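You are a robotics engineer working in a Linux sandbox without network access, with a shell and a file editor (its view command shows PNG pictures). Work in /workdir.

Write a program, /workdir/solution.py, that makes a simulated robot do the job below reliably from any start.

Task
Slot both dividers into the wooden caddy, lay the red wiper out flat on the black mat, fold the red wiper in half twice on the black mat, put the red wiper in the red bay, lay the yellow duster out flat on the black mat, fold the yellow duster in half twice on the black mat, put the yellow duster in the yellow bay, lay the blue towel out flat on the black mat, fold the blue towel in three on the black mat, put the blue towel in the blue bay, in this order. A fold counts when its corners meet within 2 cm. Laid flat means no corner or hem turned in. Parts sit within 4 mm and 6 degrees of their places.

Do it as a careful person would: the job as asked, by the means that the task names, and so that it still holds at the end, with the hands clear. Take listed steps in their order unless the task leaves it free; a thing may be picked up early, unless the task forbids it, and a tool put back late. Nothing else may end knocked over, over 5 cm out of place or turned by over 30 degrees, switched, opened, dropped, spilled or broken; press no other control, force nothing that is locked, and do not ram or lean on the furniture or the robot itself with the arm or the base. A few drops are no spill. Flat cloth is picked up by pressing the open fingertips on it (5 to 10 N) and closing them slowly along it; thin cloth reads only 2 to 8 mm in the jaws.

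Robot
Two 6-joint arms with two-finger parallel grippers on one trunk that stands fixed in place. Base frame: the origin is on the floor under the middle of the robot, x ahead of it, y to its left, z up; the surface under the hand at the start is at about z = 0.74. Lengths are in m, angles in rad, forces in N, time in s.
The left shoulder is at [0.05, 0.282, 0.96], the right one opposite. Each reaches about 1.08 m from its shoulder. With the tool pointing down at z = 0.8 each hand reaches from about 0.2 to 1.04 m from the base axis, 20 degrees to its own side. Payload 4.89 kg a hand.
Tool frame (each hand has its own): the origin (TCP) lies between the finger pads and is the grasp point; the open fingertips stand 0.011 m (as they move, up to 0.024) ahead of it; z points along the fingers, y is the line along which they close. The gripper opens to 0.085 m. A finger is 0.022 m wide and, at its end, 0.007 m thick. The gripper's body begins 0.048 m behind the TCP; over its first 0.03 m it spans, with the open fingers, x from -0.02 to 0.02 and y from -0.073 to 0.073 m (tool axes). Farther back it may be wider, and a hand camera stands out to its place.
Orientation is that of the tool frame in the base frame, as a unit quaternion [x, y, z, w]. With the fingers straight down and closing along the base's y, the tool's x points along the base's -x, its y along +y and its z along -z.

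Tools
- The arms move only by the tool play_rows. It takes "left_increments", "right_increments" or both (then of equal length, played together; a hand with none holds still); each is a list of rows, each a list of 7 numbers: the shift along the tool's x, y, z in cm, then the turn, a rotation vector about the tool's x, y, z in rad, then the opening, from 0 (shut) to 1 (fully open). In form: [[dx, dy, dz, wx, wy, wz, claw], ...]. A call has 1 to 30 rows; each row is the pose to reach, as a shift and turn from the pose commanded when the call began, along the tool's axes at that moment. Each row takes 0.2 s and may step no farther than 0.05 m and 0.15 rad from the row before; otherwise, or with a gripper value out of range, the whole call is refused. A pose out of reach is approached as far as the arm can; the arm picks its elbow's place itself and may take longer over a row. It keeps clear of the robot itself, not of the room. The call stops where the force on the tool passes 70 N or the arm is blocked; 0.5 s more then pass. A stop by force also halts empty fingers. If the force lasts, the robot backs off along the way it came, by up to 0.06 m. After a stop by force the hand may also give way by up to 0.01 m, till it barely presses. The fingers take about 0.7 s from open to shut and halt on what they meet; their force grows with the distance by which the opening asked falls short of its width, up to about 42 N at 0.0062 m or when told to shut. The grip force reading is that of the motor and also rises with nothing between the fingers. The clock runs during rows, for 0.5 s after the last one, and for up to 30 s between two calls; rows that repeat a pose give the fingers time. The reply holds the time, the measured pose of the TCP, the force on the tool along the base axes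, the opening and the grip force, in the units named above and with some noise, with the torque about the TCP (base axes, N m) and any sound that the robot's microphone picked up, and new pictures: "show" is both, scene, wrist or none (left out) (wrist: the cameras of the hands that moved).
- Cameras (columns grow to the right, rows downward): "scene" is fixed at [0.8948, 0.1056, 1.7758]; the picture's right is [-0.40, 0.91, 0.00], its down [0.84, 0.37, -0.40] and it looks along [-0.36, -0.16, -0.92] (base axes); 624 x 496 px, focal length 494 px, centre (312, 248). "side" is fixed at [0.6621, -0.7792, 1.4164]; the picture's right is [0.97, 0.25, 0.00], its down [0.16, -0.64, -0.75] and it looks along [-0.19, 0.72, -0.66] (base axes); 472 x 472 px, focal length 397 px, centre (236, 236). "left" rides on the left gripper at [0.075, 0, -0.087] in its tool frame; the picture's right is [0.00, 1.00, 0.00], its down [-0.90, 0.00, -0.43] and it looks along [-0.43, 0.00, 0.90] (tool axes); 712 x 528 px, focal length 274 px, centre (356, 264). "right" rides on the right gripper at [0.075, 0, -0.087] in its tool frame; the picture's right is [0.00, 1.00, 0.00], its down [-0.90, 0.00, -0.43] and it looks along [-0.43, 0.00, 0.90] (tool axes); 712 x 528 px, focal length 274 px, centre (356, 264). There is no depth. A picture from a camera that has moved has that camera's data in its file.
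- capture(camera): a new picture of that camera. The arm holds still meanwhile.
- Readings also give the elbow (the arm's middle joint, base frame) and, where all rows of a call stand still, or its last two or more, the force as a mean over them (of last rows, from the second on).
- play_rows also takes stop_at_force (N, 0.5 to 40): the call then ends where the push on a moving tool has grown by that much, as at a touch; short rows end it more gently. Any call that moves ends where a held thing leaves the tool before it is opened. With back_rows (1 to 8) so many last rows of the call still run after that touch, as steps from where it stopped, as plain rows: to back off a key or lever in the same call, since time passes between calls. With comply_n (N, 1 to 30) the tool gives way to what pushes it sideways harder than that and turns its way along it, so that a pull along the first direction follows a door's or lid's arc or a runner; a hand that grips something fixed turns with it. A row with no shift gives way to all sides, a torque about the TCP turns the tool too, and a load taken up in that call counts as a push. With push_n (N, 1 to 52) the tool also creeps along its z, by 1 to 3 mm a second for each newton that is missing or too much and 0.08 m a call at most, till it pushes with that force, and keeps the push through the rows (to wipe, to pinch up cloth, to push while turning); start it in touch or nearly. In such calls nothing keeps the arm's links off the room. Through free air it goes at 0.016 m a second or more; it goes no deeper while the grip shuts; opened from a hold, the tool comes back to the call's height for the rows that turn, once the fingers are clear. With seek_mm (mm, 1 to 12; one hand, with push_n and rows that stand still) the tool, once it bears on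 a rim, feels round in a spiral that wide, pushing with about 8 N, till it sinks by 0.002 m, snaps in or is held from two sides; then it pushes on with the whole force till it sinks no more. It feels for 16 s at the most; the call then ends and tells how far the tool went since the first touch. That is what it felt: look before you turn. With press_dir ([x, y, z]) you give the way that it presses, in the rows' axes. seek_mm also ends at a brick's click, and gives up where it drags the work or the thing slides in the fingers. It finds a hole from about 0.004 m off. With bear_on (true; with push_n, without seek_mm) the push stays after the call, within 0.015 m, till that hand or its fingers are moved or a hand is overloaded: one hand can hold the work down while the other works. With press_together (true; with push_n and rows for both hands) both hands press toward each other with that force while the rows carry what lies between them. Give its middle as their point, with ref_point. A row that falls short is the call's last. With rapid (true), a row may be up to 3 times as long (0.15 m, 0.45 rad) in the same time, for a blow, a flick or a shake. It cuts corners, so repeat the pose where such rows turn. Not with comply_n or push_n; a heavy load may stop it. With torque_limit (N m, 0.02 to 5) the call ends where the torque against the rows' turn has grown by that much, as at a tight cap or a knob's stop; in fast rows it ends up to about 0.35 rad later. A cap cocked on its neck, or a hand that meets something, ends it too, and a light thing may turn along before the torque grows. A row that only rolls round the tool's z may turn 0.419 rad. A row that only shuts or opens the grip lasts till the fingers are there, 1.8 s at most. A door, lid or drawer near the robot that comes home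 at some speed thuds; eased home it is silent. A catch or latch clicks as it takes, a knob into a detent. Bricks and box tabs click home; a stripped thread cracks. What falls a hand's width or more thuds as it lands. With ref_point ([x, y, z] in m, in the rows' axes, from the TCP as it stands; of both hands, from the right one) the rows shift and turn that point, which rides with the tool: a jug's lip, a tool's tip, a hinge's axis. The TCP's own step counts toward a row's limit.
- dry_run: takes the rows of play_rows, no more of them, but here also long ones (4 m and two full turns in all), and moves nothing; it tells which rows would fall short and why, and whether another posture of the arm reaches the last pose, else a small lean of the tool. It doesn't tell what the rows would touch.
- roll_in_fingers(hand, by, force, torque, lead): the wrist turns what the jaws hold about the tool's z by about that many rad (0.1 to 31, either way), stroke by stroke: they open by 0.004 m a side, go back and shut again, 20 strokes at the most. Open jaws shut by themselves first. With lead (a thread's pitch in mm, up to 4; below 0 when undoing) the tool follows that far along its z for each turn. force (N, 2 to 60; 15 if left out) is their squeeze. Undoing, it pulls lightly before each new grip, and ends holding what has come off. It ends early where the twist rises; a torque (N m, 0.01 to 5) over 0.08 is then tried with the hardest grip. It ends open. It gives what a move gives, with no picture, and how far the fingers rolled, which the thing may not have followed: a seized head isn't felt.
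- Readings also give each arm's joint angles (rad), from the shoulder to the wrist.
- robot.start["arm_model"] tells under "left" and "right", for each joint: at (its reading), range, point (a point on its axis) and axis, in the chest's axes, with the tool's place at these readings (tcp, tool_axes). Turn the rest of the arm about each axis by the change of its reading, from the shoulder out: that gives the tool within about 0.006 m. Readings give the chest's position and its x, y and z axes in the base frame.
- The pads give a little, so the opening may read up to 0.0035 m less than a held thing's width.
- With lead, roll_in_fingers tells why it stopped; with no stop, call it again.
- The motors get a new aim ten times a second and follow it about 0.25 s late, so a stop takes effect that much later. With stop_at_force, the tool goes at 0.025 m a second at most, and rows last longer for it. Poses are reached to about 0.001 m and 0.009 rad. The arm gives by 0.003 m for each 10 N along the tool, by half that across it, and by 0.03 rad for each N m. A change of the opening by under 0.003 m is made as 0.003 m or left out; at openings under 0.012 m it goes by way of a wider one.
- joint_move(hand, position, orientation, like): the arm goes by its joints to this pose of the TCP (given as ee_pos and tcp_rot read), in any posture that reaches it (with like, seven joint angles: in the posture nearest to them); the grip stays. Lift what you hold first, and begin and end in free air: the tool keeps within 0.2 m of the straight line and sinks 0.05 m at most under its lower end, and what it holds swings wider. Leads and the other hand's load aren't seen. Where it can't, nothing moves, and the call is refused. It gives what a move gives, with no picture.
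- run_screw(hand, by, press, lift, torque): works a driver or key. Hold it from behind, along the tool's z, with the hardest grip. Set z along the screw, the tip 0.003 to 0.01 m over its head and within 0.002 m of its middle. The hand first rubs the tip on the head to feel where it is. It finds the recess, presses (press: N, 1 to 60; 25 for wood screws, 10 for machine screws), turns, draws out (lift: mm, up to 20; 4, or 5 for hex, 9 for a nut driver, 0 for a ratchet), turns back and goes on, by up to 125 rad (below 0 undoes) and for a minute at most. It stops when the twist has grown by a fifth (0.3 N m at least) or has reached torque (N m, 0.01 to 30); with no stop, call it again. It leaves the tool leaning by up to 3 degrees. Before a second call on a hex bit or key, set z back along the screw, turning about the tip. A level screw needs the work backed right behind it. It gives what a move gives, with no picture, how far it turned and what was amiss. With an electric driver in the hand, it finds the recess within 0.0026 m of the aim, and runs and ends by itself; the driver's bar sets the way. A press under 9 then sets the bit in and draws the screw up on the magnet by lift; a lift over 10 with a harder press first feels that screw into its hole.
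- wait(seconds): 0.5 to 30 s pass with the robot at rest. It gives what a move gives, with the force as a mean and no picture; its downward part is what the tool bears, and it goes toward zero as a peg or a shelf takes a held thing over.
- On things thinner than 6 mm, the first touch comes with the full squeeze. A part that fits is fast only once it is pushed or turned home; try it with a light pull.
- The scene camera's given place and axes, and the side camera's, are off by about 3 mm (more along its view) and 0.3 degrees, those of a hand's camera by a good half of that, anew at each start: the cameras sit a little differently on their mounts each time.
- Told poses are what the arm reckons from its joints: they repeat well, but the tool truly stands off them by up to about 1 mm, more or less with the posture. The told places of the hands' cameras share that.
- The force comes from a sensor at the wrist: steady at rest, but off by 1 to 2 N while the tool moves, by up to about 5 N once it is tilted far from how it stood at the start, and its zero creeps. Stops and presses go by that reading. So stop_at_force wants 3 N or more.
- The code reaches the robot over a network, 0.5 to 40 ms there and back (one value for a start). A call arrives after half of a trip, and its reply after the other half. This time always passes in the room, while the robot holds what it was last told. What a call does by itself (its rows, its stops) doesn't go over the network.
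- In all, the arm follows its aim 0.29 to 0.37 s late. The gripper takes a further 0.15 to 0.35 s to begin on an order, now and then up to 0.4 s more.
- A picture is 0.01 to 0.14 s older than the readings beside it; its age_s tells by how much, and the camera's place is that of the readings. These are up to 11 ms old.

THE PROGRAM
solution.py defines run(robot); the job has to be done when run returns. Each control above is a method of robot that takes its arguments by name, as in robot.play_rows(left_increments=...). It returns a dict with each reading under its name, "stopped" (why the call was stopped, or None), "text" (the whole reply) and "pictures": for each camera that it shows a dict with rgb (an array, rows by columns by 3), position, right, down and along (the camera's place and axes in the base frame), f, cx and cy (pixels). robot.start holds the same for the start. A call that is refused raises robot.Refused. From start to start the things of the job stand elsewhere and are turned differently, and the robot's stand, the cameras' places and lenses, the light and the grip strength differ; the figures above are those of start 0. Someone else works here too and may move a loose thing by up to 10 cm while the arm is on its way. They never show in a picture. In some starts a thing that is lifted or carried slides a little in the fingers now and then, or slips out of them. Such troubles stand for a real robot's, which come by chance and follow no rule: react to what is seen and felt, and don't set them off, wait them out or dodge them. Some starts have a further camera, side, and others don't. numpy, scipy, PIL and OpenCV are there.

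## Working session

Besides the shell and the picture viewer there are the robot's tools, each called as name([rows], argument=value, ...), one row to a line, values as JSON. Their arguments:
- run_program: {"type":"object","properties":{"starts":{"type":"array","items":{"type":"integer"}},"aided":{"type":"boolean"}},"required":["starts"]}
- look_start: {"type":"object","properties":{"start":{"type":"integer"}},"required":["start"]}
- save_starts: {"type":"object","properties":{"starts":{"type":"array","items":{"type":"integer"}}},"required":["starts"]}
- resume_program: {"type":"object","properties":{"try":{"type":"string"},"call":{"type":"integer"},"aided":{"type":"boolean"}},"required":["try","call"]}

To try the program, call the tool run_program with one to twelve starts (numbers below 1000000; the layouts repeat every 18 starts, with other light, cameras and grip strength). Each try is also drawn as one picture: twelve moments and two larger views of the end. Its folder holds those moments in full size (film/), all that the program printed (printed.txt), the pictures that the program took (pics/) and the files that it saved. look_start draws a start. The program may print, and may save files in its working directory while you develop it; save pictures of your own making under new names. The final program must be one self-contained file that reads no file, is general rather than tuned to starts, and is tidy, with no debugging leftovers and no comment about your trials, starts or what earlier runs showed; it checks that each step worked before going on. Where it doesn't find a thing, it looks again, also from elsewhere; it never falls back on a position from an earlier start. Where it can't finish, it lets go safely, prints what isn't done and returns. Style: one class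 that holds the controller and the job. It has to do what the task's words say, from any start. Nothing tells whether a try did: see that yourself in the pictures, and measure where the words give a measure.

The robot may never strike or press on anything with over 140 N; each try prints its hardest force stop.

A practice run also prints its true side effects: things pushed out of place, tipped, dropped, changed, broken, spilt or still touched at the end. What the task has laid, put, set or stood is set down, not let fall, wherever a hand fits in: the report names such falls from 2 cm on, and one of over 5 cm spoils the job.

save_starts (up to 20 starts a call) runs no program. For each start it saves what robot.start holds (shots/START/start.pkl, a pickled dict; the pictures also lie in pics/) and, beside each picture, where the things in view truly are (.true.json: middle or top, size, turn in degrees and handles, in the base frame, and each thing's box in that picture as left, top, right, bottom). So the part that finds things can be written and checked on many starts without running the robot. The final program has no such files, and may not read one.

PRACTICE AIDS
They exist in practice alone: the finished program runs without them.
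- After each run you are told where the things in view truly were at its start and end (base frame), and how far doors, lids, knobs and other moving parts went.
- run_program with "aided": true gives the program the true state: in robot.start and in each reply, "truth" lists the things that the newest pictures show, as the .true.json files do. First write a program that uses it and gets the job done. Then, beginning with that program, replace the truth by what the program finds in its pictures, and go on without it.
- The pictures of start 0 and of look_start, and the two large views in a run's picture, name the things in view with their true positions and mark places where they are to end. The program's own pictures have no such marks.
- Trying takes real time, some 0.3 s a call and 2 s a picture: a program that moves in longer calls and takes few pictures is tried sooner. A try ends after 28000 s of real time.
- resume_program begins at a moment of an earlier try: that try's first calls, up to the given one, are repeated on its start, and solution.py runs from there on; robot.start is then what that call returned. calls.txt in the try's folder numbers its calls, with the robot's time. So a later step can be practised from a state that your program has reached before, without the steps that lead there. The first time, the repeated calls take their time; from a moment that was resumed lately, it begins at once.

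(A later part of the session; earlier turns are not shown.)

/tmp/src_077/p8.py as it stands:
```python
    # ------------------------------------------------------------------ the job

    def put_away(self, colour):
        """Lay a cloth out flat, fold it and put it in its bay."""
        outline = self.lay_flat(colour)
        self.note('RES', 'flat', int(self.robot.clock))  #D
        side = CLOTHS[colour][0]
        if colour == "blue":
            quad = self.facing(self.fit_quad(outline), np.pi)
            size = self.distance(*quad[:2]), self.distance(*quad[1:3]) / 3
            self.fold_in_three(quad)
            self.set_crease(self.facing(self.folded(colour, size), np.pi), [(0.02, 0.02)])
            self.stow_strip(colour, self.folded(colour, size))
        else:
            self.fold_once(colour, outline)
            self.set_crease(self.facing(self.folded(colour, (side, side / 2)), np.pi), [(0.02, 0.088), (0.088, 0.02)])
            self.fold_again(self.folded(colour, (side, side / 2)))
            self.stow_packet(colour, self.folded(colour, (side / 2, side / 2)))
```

```bash
cd /workdir; wc -l src/*.py; cat src/p0.py; grep -n "finished(\|self.reply\|TIME_LIMIT\|ONE_LAYER\|FOLDS" src/*.py dev/*.py
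```

```text
     8 src/build.py
   139 src/dbg.py
    12 src/e102.py
    21 src/e111.py
     8 src/e112.py
    13 src/e115.py
    12 src/e116.py
    21 src/e125.py
     7 src/e20.py
    68 src/e21.py
     5 src/e22.py
    14 src/e24.py
    37 src/e25.py
     8 src/e29.py
    34 src/e30.py
    27 src/e31.py
    26 src/e32.py
    34 src/e33.py
    46 src/e39.py
    28 src/e41.py
     6 src/e43.py
     8 src/e45.py
    17 src/e77.py
    52 src/fake.py
     1 src/nil.py
   238 src/p0.py
   172 src/p1.py
   318 src/p2.py
   180 src/p3.py
   123 src/p4.py
   239 src/p5.py
   210 src/p6.py
    69 src/p8.py
    25 src/p9.py
     6 src/x101.py
     9 src/x103.py
    25 src/x108.py
    13 src/x110.py
    18 src/x113.py
     7 src/x117.py
     9 src/x119.py
    11 src/x125.py
    52 src/x21.py
    27 src/x39.py
    75 src/x43.py
    28 src/x52.py
    42 src/x54.py
    53 src/x58.py
    23 src/x60.py
    11 src/x62.py
    57 src/x66.py
    41 src/x67.py
    19 src/x68.py
    17 src/x70.py
    19 src/x71.py
    34 src/x72.py
    32 src/x75.py
    14 src/x79.py
    29 src/x80.py
    24 src/x84.py
    35 src/x85.py
    32 src/x87.py
    21 src/x95.py
    30 src/x97.py
    40 src/x98.py
  3079 total
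"""Slot two dividers into a caddy, then lay out, fold and stow three cloths."""
import contextlib
import itertools
import re

import cv2
import numpy as np
from scipy import ndimage
from scipy.spatial.transform import Rotation

HANDS = ("left", "right")
SIDE = {"left": 1, "right": -1}
OTHER = {"left": "right", "right": "left"}
BRISK = dict(step=0.07, turn=0.3, rapid=True)   # pace for moves through free air
SWING = 5                   # rows that one swing of a hanging cloth lasts; moves of that length leave it still
UP = np.array([0.0, 0.0, 1.0])
AHEAD = np.array([1.0, 0.0])
TABLE = 0.74                # height of the work surface
JAW = 0.085                 # full opening of a gripper
FINGERTIP = 0.024           # nearly shut fingertips stand this far ahead of the TCP
MAT_SIZE, MAT_THICKNESS = 0.33, 0.004
PINCH = 0.04                # opening with which flat cloth is pinched up
WEDGED = 0.0065             # shut jaws that read more than this have cloth wedged crosswise between them
HEM_INSET = 0.016           # a finger this far in from a hem stands fully on the cloth
NARROW = 0.013              # opening with which the fingertips press and wipe
CLOTHS = {"red": (0.255, 0.255), "yellow": (0.255, 0.255), "blue": (0.255, 0.276)}
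LINES = ((0, 1), (1, 2), (2, 3), (3, 0), (0, 2), (1, 3))    # the hems and diagonals of a cloth, by their corners
COLOURS = {"red": (2, 15, 0.42), "yellow": (47, 11, 0.45), "blue": (216, 16, 0.3)}  # hue, its spread, least saturation

# The caddy in its own axes, x along its long sides. Boxes are (middle x, middle y, size x, size y).
CADDY = (0, 0, 0.394, 0.324)
PATCHES = {"red": (-0.095, 0.07, 0.158, 0.142), "yellow": (0.095, 0.07, 0.158, 0.142), "blue": (0, -0.085, 0.348, 0.11)}
SLOTS = {"long": (0, -0.016, 0.372, 0.006), "short": (0, 0.0695, 0.006, 0.163)}
FLOOR, POSTS, RIM = TABLE + 0.006, TABLE + 0.04, TABLE + 0.044
DIVIDER_HEIGHT, DIVIDER_TOP = 0.048, TABLE + 0.056      # the top of one that stands in the rest


class CaddyJob:
    """The controller and the job. A step that goes wrong raises RuntimeError and is tried again."""

    def __init__(self, robot):
        self.robot = robot
        self.state = dict(robot.start)
        self.pos, self.rot, self.gap = {}, {}, {}   # what each hand was last told
        self.unsure = set()                         # hands whose aim the robot has changed by itself
        for hand in HANDS:
            self.pos[hand], self.rot[hand] = self.measured(hand)
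            self.gap[hand] = min(JAW, self.opening(hand))
            self.gap[hand] *= self.gap[hand] > 0.012  #D
        self.mat = self.caddy = None
        self.casts = {}                             # each camera's colour cast
        self.mounts = {}                            # how far each hand's camera sits from its told place, in tool axes
        self.missed = []                            # places where a pinch has just come up empty
        self.leniency = 1                           # grows while a cloth has to be folded again and again

    # ------------------------------------------------------------------ geometry

    @staticmethod
    def unit(v):
        return np.asarray(v, float) / max(np.linalg.norm(v), 1e-9)

    @staticmethod
    def distance(a, b):
        """Distance as seen from above."""
        return float(np.hypot(a[0] - b[0], a[1] - b[1]))

    @staticmethod
    def heading(v):
        return float(np.arctan2(v[1], v[0]))

    @staticmethod
    def toward(angle):
        return np.array([np.cos(angle), np.sin(angle)])

    @staticmethod
    def left_of(v):
        return np.array([-v[1], v[0]])

    @staticmethod
    def wrap(angle, period=2 * np.pi):
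        return (angle + period / 2) % period - period / 2

    @staticmethod
    def at(xy, z):
        return np.array([xy[0], xy[1], z], float)

    @staticmethod
    def spin(angle):
        return Rotation.from_rotvec(UP * angle)

    @staticmethod
    def down(yaw=0.0, pitch=0.0, roll=0.0):
        """Fingers down and closing across the heading yaw; pitch leans the wrist toward that heading."""
        return Rotation.from_euler("ZYX", [yaw, np.pi + pitch, roll])

    def yaw(self, rot):
        return self.wrap(self.heading(rot.apply([0, 1, 0])) - np.pi / 2)

    @staticmethod
    def retreat(gap):
        """How far the fingertips draw back as the fingers swing open."""
        return 0.057 - np.sqrt(0.057 ** 2 - (gap / 2 - 0.006) ** 2)

    def tips(self, xy, z, yaw, pitch=0.0, gap=None, lean=(0, 0)):
        """The waypoint that puts the lowest edge of the fingertips at height z over xy, the wrist tilted by lean."""
        rot = Rotation.from_rotvec(self.at(self.left_of(lean), 0)) * self.down(yaw, pitch)
        edge = np.abs(rot.as_matrix()[2, :2]) @ [0.011, 0.007 + (gap or 0) / 2]
        return self.at(xy, z + edge) - rot.apply(UP * FINGERTIP), rot, gap

    # ------------------------------------------------------------------ the arms

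    @staticmethod
    def arm_base(hand):
        return np.array([0.06, 0.42 * SIDE[hand], 0.96])

    def easy_yaw(self, hand, pos):
        """The yaw at which the last joint is in the middle of its range."""
        reach = np.asarray(pos[:2]) - self.arm_base(hand)[:2]
        return self.heading(reach) + SIDE[hand] * np.arcsin(min(1.0, 0.127 / np.linalg.norm(reach)))

    def unwound(self, hand, pos, yaw):
        middle = self.easy_yaw(hand, pos)
        return middle + self.wrap(yaw - middle)

    def within_twist(self, hand, pos, yaw, most=2.96):
        middle = self.easy_yaw(hand, pos)
        return float(np.clip(yaw, middle - most, middle + most))

    def wrist(self, hand, pos, rot):
        """The three wrist joints, from the tool inward."""
        outer = pos - rot.apply(UP * 0.242)
        normal = self.at(self.left_of(self.toward(self.easy_yaw(hand, outer))), 0)
        middle = outer - 0.1 * self.unit(np.cross(rot.apply(UP), normal))
        return outer, middle, middle + SIDE[hand] * 0.127 * normal

    def reaches(self, hand, pos, rot, *_):
        outer, middle, inner = self.wrist(hand, pos, rot) - self.arm_base(hand)
        return np.linalg.norm(inner) < 0.805 and np.linalg.norm(outer) > 0.288 and min(middle[0], outer[0] - 0.05) > 0.06

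    def nearest(self, hand, pos):
        """The place nearest to pos that a hand reaches with its fingers down."""
        inward = self.at(self.unit((self.arm_base(hand) - pos)[:2]), 0)
        places = (pos + inward * shift for shift in sorted(np.arange(-0.2, 0.6, 0.01), key=abs))
        return next((place for place in (pos, *places) if self.reaches(hand, place, self.down())), pos)

    def clearance(self, poses):
        """The least room between the two hands and wrists, each taken as a set of balls."""
        hand_balls = (((0, 0.045, -0.055), 0.025), ((0, -0.045, -0.055), 0.025), ((0.075, 0, -0.095), 0.028),
                      ((-0.04, 0, -0.12), 0.03), ((0, 0, -0.12), 0.045), ((0, 0, -0.18), 0.045))
        balls = []
        for hand, (pos, rot, *_) in poses.items():
            outer, middle, inner = self.wrist(hand, pos, rot)
            balls.append([(pos + rot.apply(centre), radius) for centre, radius in hand_balls]
                         + [(outer, 0.055), (middle, 0.055), (middle + 0.3 * (middle - outer), 0.05), (inner, 0.06)])
        return min(np.linalg.norm(p - q) - r - s for (p, r), (q, s) in itertools.product(*balls))

    def measured(self, hand):
        return np.array(self.state[hand + "_ee_pos"]), Rotation.from_quat(self.state[hand + "_tcp_rot"])

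    def opening(self, hand):
        return self.state[hand + "_opening"]

    def force(self, hand):
        return np.array(self.state[hand + "_wrist_force"])

    def holds(self, hand):
        return self.gap[hand] == 0 and self.opening(hand) > 0.001

    def play(self, paths, may_slip=False, **options):
        """Play rows given as (position, rotation, gap) in the base frame. True if they ended at a touch."""
        count = max(len(path) for path in paths.values())
        paths = {hand: list(path) + [path[-1]] * (count - len(path)) for hand, path in paths.items()}
        for first in range(0, max(count - 1, 1), 29):
            rows = {}
            for hand, path in paths.items():
                back = self.rot[hand].inv()
                rows[hand + "_increments"] = [
                    np.r_[100 * back.apply(pos - self.pos[hand]), (back * rot).as_rotvec(), min(gap / JAW, 1)].tolist()
                    for pos, rot, gap in path[first:first + 30]]
            self.state.update(self.robot.play_rows(**rows, **options))
            stopped, short = self.state["stopped"] or "", False
            yielding, row = bool(stopped) or "push_n" in options, re.search(r"row (\d+)", stopped)
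            last = min(first + (int(row[1]) if row else 30), count) - 1
            for hand, path in paths.items():
                self.pos[hand], self.rot[hand], self.gap[hand] = path[last]
                pos, rot = self.measured(hand)
                shift, turn = np.linalg.norm(pos - self.pos[hand]), (rot * self.rot[hand].inv()).magnitude()
                short |= shift > 0.03 or turn > 0.14
                if yielding or hand in self.unsure or shift > 0.003:
                    self.pos[hand] = pos
                if turn > 0.03:
                    self.rot[hand] = rot
                (self.unsure.add if yielding else self.unsure.discard)(hand)
            if "left the tool" in stopped:
                if not may_slip and any(self.gap[hand] == 0 and not self.holds(hand) for hand in paths):
                    raise RuntimeError("something slipped out of the fingers")
                return self.move({hand: path[last:] for hand, path in paths.items()}, may_slip=may_slip, **options)
            if stopped and "stop_at_force" in options:
                return True
            if stopped or (short and "push_n" not in options):
                raise RuntimeError(stopped or "a pose is out of reach")
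        return False

    def move(self, routes, step=0.045, turn=0.135, beat=1, **options):
        """Take each hand through its waypoints (position, rotation, gap); what is left out or None stays.

        Each leg lasts a multiple of beat rows.
        """
        paths = {hand: [] for hand in routes}
        now = {hand: (self.pos[hand], self.rot[hand], self.gap[hand]) for hand in routes}
        for leg in range(max(len(route) for route in routes.values())):
            goal, turns, count = {}, {}, 1
            for hand, route in routes.items():
                point = route[min(leg, len(route) - 1)]
                point = (*point, None, None) if isinstance(point, tuple) else (point, None, None)
                goal[hand] = tuple(old if new is None else new for old, new in zip(now[hand], point))
                (p0, r0, _), (p1, r1, _) = now[hand], goal[hand]
                angle = self.unwound(hand, p1, self.yaw(r1)) - self.unwound(hand, p0, self.yaw(r0))
                lean = ((self.spin(angle) * r0).inv() * r1).as_rotvec()
                turns[hand] = angle, lean
                count = max(count, np.linalg.norm(p1 - p0) / step, (abs(angle) + np.linalg.norm(lean)) / turn)
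            for hand in routes:
                (p0, r0, _), (p1, _, gap), (angle, lean) = now[hand], goal[hand], turns[hand]
                paths[hand] += [(p0 + (p1 - p0) * f, self.spin(angle * f) * r0 * Rotation.from_rotvec(lean * f), gap)
                                for f in np.linspace(0, 1, beat * int(np.ceil(count / beat)) + 1)[1:]]
            now = goal
        return self.play(paths, **options)

    def go(self, hand, pos=None, rot=None, gap=None, **options):
        return self.move({hand: [(pos, rot, gap)]}, **options)

    def rise(self, hands=HANDS, height=0.1):
        self.move({hand: [self.at(self.pos[hand], max(self.pos[hand][2], TABLE + height))] for hand in hands})

    def aside(self, hand):
        """Where a hand waits while the other one works over the mat."""
        return self.mat + [0.03, SIDE[hand] * 0.38, 0.27], self.down(), JAW

src/e125.py:14:            quad=s.finished(colour)
src/p5.py:113:            if not self.nip(holder, target, ONE_LAYER if by_corner and not missed and count < 4 else JAW):
src/p5.py:192:            if self.reply["clock"] > TIME_LIMIT:
src/p6.py:131:        flaws, (bulge, slack) = self.survey(colour, self.look_at_cloth(colour, (0.11, 0, 0.19))), FOLDS[parts]
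src/x125.py:4:        quad=s.finished(c); inset,gap,nar,lat,force,give,steps=V
```

```bash
cd /workdir; cat src/p5.py src/p8.py src/p9.py
```

```text
    # ------------------------------------------------------------------ laying a cloth out flat

    def runway(self, way, along=None):
        """A place on the line along which a cloth is dragged onto the mat, toward +x or -x; by default its start."""
        along = (-0.23 if way > 0 else -0.29) if along is None else along
        return np.array([np.clip(self.mat[0] + way * along, 0.21, 0.76), min(self.mat[1] + 0.008, 0.16)])

    def drag_down(self, grips, way):
        """Drag the cloth that hangs between both hands over the mat's edge, which turns out a tucked hem, and let go."""
        start = self.runway(way)
        self.carry(grips, [(start, 0, height) for height in (0.29, 0.25)], beat=SWING)
        path = [(start + AHEAD * way * 0.08, 0, 0.205), (self.runway(way, 0.055 + 0.025 * way), 0, 0.028)]
        self.carry(grips, path + [(self.runway(way, 0.11), 0, height) for height in (0.009, 0.004)], step=0.035)
        self.release(grips)

    def rock(self, grips, upper):
        """Let the cloth hang from one hand for a moment, so that a flap that is folded along its diagonal falls open."""
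        middle, half = np.mean(list(self.pos.values()), 0) - UP * FINGERTIP, self.distance(*self.pos.values()) / 2 - 0.002
        routes = {hand: [] for hand in HANDS}
        for tilt, (hand, grip) in itertools.product((0.45, 0.9, 0.9, 0.9, 0.9, 0.45, 0), grips.items()):
            out, lower = np.array([0, SIDE[hand]]), hand != upper
            point, z = middle[:2] + out * half * np.cos(tilt), middle[2] + half * np.sin(tilt) * (1.4 - 2 * lower)
            yaw = self.within_twist(hand, point, grip["yaw"], 2.96 - 0.4 * tilt * lower)
            routes[hand].append(self.tips(point, z, yaw, grip["pitch"], None, out * tilt * 0.5 * lower))
        self.move(routes, may_slip=True, **BRISK)

    def spread_out(self, grips, way, upper=None):
        grips = self.lift(grips, self.runway(way) if upper is None else self.mat[:2] + AHEAD * 0.05, 0.28)
        self.tauten(max(0.28 - self.distance(*self.pos.values()), 0.02))
        if upper:
            self.rock(grips, upper)
        self.drag_down(grips, way)

    def best_pair(self, colour, outline, corners, last):
        """The best way to take a cloth by two neighbouring corners, as (cost, grips, way), or None.

        It prefers a hem of the full length, and another one than that which was last laid down, the given way.
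        """
        found, corners = [], [self.mended(outline, corner) for corner in corners]
        for first, second in itertools.permutations([corner for corner in corners if corner["doubt"] < 4.3], 2):
            line = second["point"] - first["point"]
            span, run = np.linalg.norm(line), (second["index"] - first["index"]) % len(outline) / 1000
            astray = np.arccos(np.clip([first["sides"][0] @ line / span, -second["sides"][1] @ line / span], -1, 1))
            in_line = span > 0.205 and astray.max() < 0.3
            if not 0.18 < span < 0.295 or astray.max() > 0.9 or not (in_line or 0.225 < run < 0.33):
                continue
            if span < 0.226 and max(first["doubt"], second["doubt"]) > 2.5:
                continue
            doubt = first["doubt"] + second["doubt"] + astray.sum() + 1.5 * (last * line[1] > 0.15)
            doubt += np.clip(150 * (max(CLOTHS[colour]) - 0.012 - span), 0, 2)
            for way in (1, -1):
                grips = dict(zip(HANDS[::-way], (self.hem_grip(first, 1), self.hem_grip(second, 0))))
                if way * line[1] > -0.03 and all(self.can_pinch(grip) for grip in grips.values()):
                    cost = self.plan_pair(grips)
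                    if cost is not None:
                        found.append((0.3 * cost + doubt + 0.15 * way, grips, way))
        return min(found, key=lambda option: option[0], default=None)

    def can_pinch(self, grip):
        """Whether both fingers stand on the same level and clear of the caddy."""
        fingers = [grip["point"] + way * 0.026 * grip["out"] - self.mat[:2] for way in (1, -1)]
        on_mat = [np.abs(finger).max() < MAT_SIZE / 2 + 0.005 for finger in fingers]
        return on_mat[0] == on_mat[1] and all(finger[1] > -0.16 or finger[0] > 0.3 for finger in fingers)

    def first_grip(self, outline, corners):
        """The left hand's grip on the most promising tip of a crumpled cloth."""
        middle, found = outline.mean(0), []
        for corner in corners:
            for side in (0, 1):
                grip = self.hem_grip(corner, side)
                if corner["doubt"] > 2.5 or corner["runs"][1 - side] < 0.045:
                    inward = self.unit(self.unit(sum(corner["sides"])) + self.unit(middle - corner["point"]))
                    grip = dict(point=corner["point"] + inward * 0.03, out=self.left_of(inward) if side else -inward)
                grip["body"] = self.heading(sum(corner["sides"]))
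                turn = self.wrap(-np.pi / 2 - grip["body"])
                for cost, yaw, pitch in self.stances("left", grip, self.mat, turn, (0, -0.2, 0.2, -0.4, 0.4, -0.6))[:1]:
                    cost += min(corner["doubt"], 4) - 12 * self.distance(corner["point"], middle)
                    cost += 3 * (not self.can_pinch(grip)) - 5 * min(corner["runs"][1 - side], 0.08)
                    cost += sum(2 for point in self.missed if self.distance(point, grip["point"]) < 0.02)
                    found.append((cost, dict(grip, yaw=yaw, pitch=pitch)))
        if not found:
            raise RuntimeError("no tip of the cloth is in reach")
        return min(found, key=lambda option: option[0])[1]

    def lay_down(self, second, pinched):
        """Lay down a cloth that the second hand has just taken in the air, face up if the left hand still has its pinch."""
        yaws = {hand: self.unwound(hand, self.pos[hand], self.yaw(self.rot[hand])) for hand in HANDS}
        body = pinched["body"] + yaws["left"] - pinched["yaw"] if pinched else 0
        way = -1 if np.cos(body) > 0 else 1
        grips = {hand: dict(yaw=yaw - self.wrap(yaw - np.pi / 2, np.pi), pitch=0.0, out=AHEAD * way) for hand, yaw in yaws.items()}
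        if pinched:
            yaw = yaws["left"] + self.wrap(self.heading([-way, -1]) - body)
            grips["left"].update(yaw=yaw, out=self.toward(self.heading(pinched["out"]) + yaw - pinched["yaw"]) * ("give" in pinched))
        self.tag += f' b{np.degrees(self.wrap(body + np.pi / 2)):.0f}' * bool(pinched)  #D
        self.rock(grips, second)
        self.drag_down(grips, way)

    def open_up(self, colour, outline, corners):
        """Lift a crumpled cloth, pass it on until it hangs by a corner, and spread it between that and a second one."""
        grip = self.first_grip(outline, corners)
        self.mark('S', [grip])  #D
        if not self.pinch({"left": grip}, 0.038):
            self.missed.append(grip["point"])
            return self.put_back({"left": grip})
        self.missed = []
        self.go("left", self.pos["left"] + self.at(self.unit(self.mat[:2] - grip["point"]) * 0.08, 0.2))
        holder, missed = "left", []
        for count in range(6):
            views, hand = self.scan(colour, holder), OTHER[holder]
            lowest, shoulder = self.lowest_tip(views), self.best_shoulder(views, missed)
            by_corner = np.linalg.norm(lowest["point"]) > 0.29 and shoulder and len(missed) < 2
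            target = shoulder if by_corner or (shoulder and count == 2) else dict(lowest, deep=0.034 if missed else 0.022)
            if not self.nip(holder, target, ONE_LAYER if by_corner and not missed and count < 4 else JAW):
                missed.append(target["point"])
            if self.holds(hand):
                if by_corner and self.holds(holder):
                    return self.lay_down(hand, grip)
                self.move({holder: [(None, None, 0.06), self.pos[holder] + [0, SIDE[holder] * 0.06, 0.06]]})
                holder, missed, grip = hand, [], None
        raise RuntimeError("no second corner of the cloth could be taken")

    def survey(self, colour, outline):
        """How a nearly flat cloth falls short of its shape: at its corners, along its LINES and anywhere on its hems."""
        quad = self.facing(self.fit_quad(outline), 0)
        tips = outline[np.linalg.norm(outline[:, None] - quad, axis=2).argmin(0)]
        lengths = np.array([self.distance(tips[i], tips[j]) for i, j in LINES])
        size = CLOTHS[colour][::1 if lengths[:4] @ [-1, 1, -1, 1] > 0 else -1]
        ring = np.float32(quad * 1000)
        return dict(quad=quad, tips=tips, lacking=np.linalg.norm(quad - tips, axis=1),
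                    short=np.r_[size, size, [np.hypot(*size)] * 2] - lengths,
                    astray=max(abs(cv2.pointPolygonTest(ring, (1000 * x, 1000 * y), True)) for x, y in outline[::4]) / 1000)

    def on_mat(self, outline):
        return np.abs(outline - self.mat[:2]).max() < MAT_SIZE / 2 + 0.002

    def lies_lengthwise(self, colour, outline):
        """Whether the long hems of an oblong cloth run away from the robot; then the hands cannot fold it side by side."""
        quad = self.facing(self.fit_quad(outline), 0)
        along, across = self.distance(quad[:2].mean(0), quad[2:].mean(0)), self.distance(quad[1:3].mean(0), quad[::3].mean(0))
        return np.ptp(CLOTHS[colour]) > 0 and along > max(across, 0.263)

    def stretch(self, first, second, middle, amount):
        """Come down on two corners from the middle, which lays them flat if they stand up, and draw them apart."""
        grips = {hand: dict(grip, slant=1.25 * self.unit(grip["point"] - middle) * [abs(grip["out"][1]) > 0.5, 1])
                 for hand, grip in self.abreast(first, second).items()}
        self.stage(grips)
        self.press(grips, 3, min(amount / 2 + 0.003, 0.012))
        self.leave()

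    def corner_heights(self, colour, outline):
        """How high the corners of a spread cloth stand, by how far they shift against its hems in a view from the side."""
        juts = []
        for seen in (outline, self.look_at_cloth(colour, (0, 0.2, 0.32))):
            quad = self.facing(self.fit_quad(seen), 0)
            diagonals = np.array([self.unit(corner - quad.mean(0)) for corner in quad])
            juts.append(((seen @ diagonals.T).max(0) - np.sum(quad * diagonals, 1)) / diagonals[:, 1])
        return 2.1 * (juts[0] - juts[1])

    def smooth(self, colour, outline, slack):
        """Work the last flaws out of a cloth that is spread on the mat. Return its outline and whether it lies flat."""
        tries = np.zeros(len(LINES))
        for count in range(7):
            if count:
                outline = self.look_at_cloth(colour)
            flaws = self.survey(colour, outline)
            short, lacking, middle = flaws["short"], flaws["lacking"], flaws["quad"].mean(0)
            self.note('FLAT', np.int32(short * 1000), np.int32(lacking * 1000), int(flaws["astray"] * 1000))  #D
            if lacking.max() > (0.018 if count > 1 else 0.024) or short[:4].max() > (0.022 if count > 1 else 0.034):
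                return outline, False
            if lacking.max() < 0.009 and short[:4].max() < 0.014:
                lacking = np.clip(self.corner_heights(colour, outline) - 0.0015, lacking, 0.012)
                self.note('HIGH', np.int32(lacking * 1000))  #D
            kinked = (lacking > 0.0065) * (count > 0)       # such a corner is drawn out by its very tip
            insets = np.where(kinked, (-0.002, 0.005)[count % 2], 0.022 - lacking / 2)
            points = [tip + self.unit(middle - tip) * inset for tip, inset in zip(flaws["tips"], insets)]
            needs = np.r_[short[:4], short[4:] - short[:3:-1] + 0.002]
            amounts = np.maximum(needs, lacking[np.array(LINES)].max(1) + 0.1 * needs)
            urges = (amounts - 0.005 * tries) * [self.feasible(self.abreast(points[i], points[j])) for i, j in LINES]
            worst = urges.argmax()
            if urges[worst] < 0.0065 or count == 6:
                break
            tries[worst] += 1
            self.note('ACT', f's{worst}:{needs[worst] * 1000:.0f}')  #D
            self.stretch(*(points[i] for i in LINES[worst]), middle, amounts[worst])
        return outline, self.on_mat(outline) and lacking.max() < slack and max(*flaws["lacking"], flaws["astray"], needs.max() - 0.003) < 0.0095

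    def lay_flat(self, colour):
        """Lay a cloth out flat on the mat and return its outline."""
        spreadings = way = 0    # how often in a row the cloth has been taken by two corners, and which way it then went
        slacks = iter([0.0072] * 3 * (self.leniency == 1))      # how far a corner may be out at the first tries
        for _ in range(24):
            if self.reply["clock"] > TIME_LIMIT:
                break
            try:
                outline = self.look_at_cloth(colour)
                share = self.area(outline) / np.prod(CLOTHS[colour])
                spread = share > 0.85 and self.area(self.fit_quad(outline)) < self.area(outline) + 0.003
                if spread and self.on_mat(outline) and not self.lies_lengthwise(colour, outline):
                    outline, flat = self.smooth(colour, outline, next(slacks, 0.0125))
                    if flat and not self.lies_lengthwise(colour, outline):
                        return outline
                corners = self.corners(outline)
                pair = self.best_pair(colour, outline, corners, way) if share > (0.56, 0.72, 0.8, 9)[spreadings] else None
                spreadings += 1
                if not pair:
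                    spreadings = way = 0
                    self.open_up(colour, outline, corners)
                    continue
                _, grips, way = pair
                self.mark('P', grips.values())  #D
                if self.pinch(grips):
                    upper = min(HANDS, key=lambda hand: self.distance(grips[hand]["point"], outline.mean(0)))
                    self.spread_out(grips, way, upper if share < 0.78 else None)
                else:
                    self.put_back(grips)
            except RuntimeError as trouble:
                self.set_down(trouble)
        raise RuntimeError(f"the {colour} cloth does not come to lie flat")

    def set_down(self, trouble):
        """After trouble: lower any cloth still held onto the mat, open and get the hands clear."""
        print(f"trouble: {trouble}")
        self.note('TROUBLE', trouble); self.tag += ' !'  #D
        holding = [hand for hand in HANDS if self.holds(hand) and self.opening(hand) < 0.012]
        if not holding:
            return self.leave()
        for hand in set(HANDS) - set(holding):
            self.go(hand, gap=max(self.opening(hand) + 0.015, PINCH))
            self.rise(HANDS, 0.15)
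            self.move({hand: [self.pos[hand] + [0, SIDE[hand] * 0.08, 0.03], self.aside(hand)]})
        self.rise(holding, 0.3)
        shift = self.mat - np.mean([self.pos[hand] for hand in holding], axis=0)
        routes = {hand: [] for hand in holding}
        for hand, (ahead, height) in itertools.product(holding, ((-0.04, 0.3), (0.08, 0.04))):
            pos = self.at(self.pos[hand] + shift + [ahead, 0, 0], self.mat[2] + height)
            yaw = self.unwound(hand, self.pos[hand], self.yaw(self.rot[hand]))
            routes[hand].append((pos, self.spin(self.within_twist(hand, pos, yaw, 2.5) - yaw) * self.rot[hand]))
        self.move(routes, may_slip=True)
        return self.leave(holding)

    def lies_in_bay(self, colour):
        """Whether a cloth covers the label of its bay, and the outline of what lies of it elsewhere on the caddy."""
        bay = PATCHES[colour]
        centre = self.at(self.placed(self.caddy, bay), FLOOR)
        self.move({"left": [self.aside("left")]}, **BRISK)
        pic = self.look_from("right", self.placed(self.caddy, (bay[0], bay[1] - 0.06)), TABLE + 0.3, self.caddy[2] - np.pi / 2)
        self.inbay(pic, centre)  #D
        covered = np.mean(self.shades(self.top_view(pic, centre, 0.025))[1] < 0.22) < 0.01
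        mask = np.uint8(self.colour_mask(self.top_view(pic, centre, 0.36), colour, 0.55))
        self.blank(mask, pic, centre, 0.001, np.add(bay, (0, 0, 0.026, 0.026)), (FLOOR, RIM))
        for outline in self.outlines(self.wider_than(mask, 7), centre, 0.36, least=0.0002):
            if np.all(np.abs(self.local(self.caddy, outline)) < np.array(CADDY[2:]) / 2 + 0.025, axis=1).any():
                return covered, outline
        return covered, None

    def fetch_back(self, colour):
        """Lift a cloth out of the caddy, if it lies in it or on it. True if it is then in the right hand."""
        covered, stray = self.lies_in_bay(colour)
        if not covered and stray is None:
            return False
        near = np.array(PATCHES[colour][:2]) if stray is None else self.local(self.caddy, stray.mean(0))
        places = [np.clip(near, *self.box_corners(np.subtract(bay, (0, 0, 0.06, 0.06)))[::2])
                  for bay in ([PATCHES[colour]] if covered else PATCHES.values())]
        point = self.placed(self.caddy, min(places, key=lambda place: self.distance(place, near)))
        grips = {"right": dict(point=point, out=np.zeros(2), yaw=self.caddy[2], pitch=0.0)}
        self.stage(grips)
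        self.go("right", *self.hold_at("right", grips["right"], 0.07, PINCH))
        self.go("right", *self.hold_at("right", grips["right"], 0.004, PINCH), stop_at_force=4)
        self.play({"right": [(self.pos["right"], self.rot["right"], gap) for gap in [PINCH] * 4 + [0.0] * 2]}, True, push_n=6)
        return self.lifts(grips)

    # ------------------------------------------------------------------ the job

    def fold(self, colour, outline):
        """Fold a cloth that lies flat, and return the quad that it then covers."""
        quad = self.fit_quad(outline)
        if colour == "blue":
            self.fold_in_three(colour, self.facing(quad, np.pi))
            quad, _ = self.folded(colour, (1, 3))
        else:
            self.fold_in_half(self.facing(quad, 0))
            quad, _ = self.folded(colour, (1, 2))
            self.fold_again(self.facing(quad, np.pi / 2))
            quad, _ = self.folded(colour, (2, 2), 3.3)
            quad = self.even_out(colour, self.scoop(quad)[0])
        if not self.on_mat(quad):
            raise RuntimeError(f"the folded {colour} cloth is not on the mat")
        return quad

    def put_away(self, colour):
        """Lay a cloth out flat, fold it and put it in its bay. If a step fails, begin again on the mat."""
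        for leniency in (1, 1, 1, 1, 1.15, 1.3, 1.6, 2):
            self.leniency, stowing = leniency, False
            try:
                outline = self.lay_flat(colour)
                self.note('RES', 'flat', int(self.robot.clock))  #D
                quad, stowing = self.fold(colour, outline), True
                self.find_caddy()
                (self.stow_strip if colour == "blue" else self.stow_packet)(colour, quad)
                covered, stray = self.lies_in_bay(colour)
                if covered and stray is None:
                    return
                raise RuntimeError(f"the {colour} cloth does not lie in its bay")
            except RuntimeError as trouble:
                self.set_down(trouble)
                if stowing and self.fetch_back(colour):
                    self.set_down(f"the {colour} cloth goes back to the mat")
        raise RuntimeError(f"the {colour} cloth could not be folded and stowed")

    def work(self):
        """Do the steps in their order, and tell what is left undone."""
        steps = [(f"slot in the {name} divider", self.slot_divider, name) for name in SLOTS]
        steps += [(f"lay out, fold and stow the {colour} cloth", self.put_away, colour) for colour in CLOTHS]
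        undone = []
        for title, step, which in steps:
            try:
                if self.caddy is None:
                    self.find_mat()
                    self.find_caddy()
                step(which)
                self.note('RES', 'done', which, int(self.robot.clock))  #D
            except (RuntimeError, self.robot.Refused) as trouble:
                undone.append(f"{title} ({trouble})")
                self.note('TROUBLE', 'UNDONE', trouble)  #D
                with contextlib.suppress(RuntimeError, self.robot.Refused):
                    self.set_down(trouble)
        with contextlib.suppress(RuntimeError, self.robot.Refused):
            self.rise(HANDS, 0.25)
        print("not done: " + "; ".join(undone) if undone else "all done")


def run(robot):
    CaddyJob(robot).work()
```

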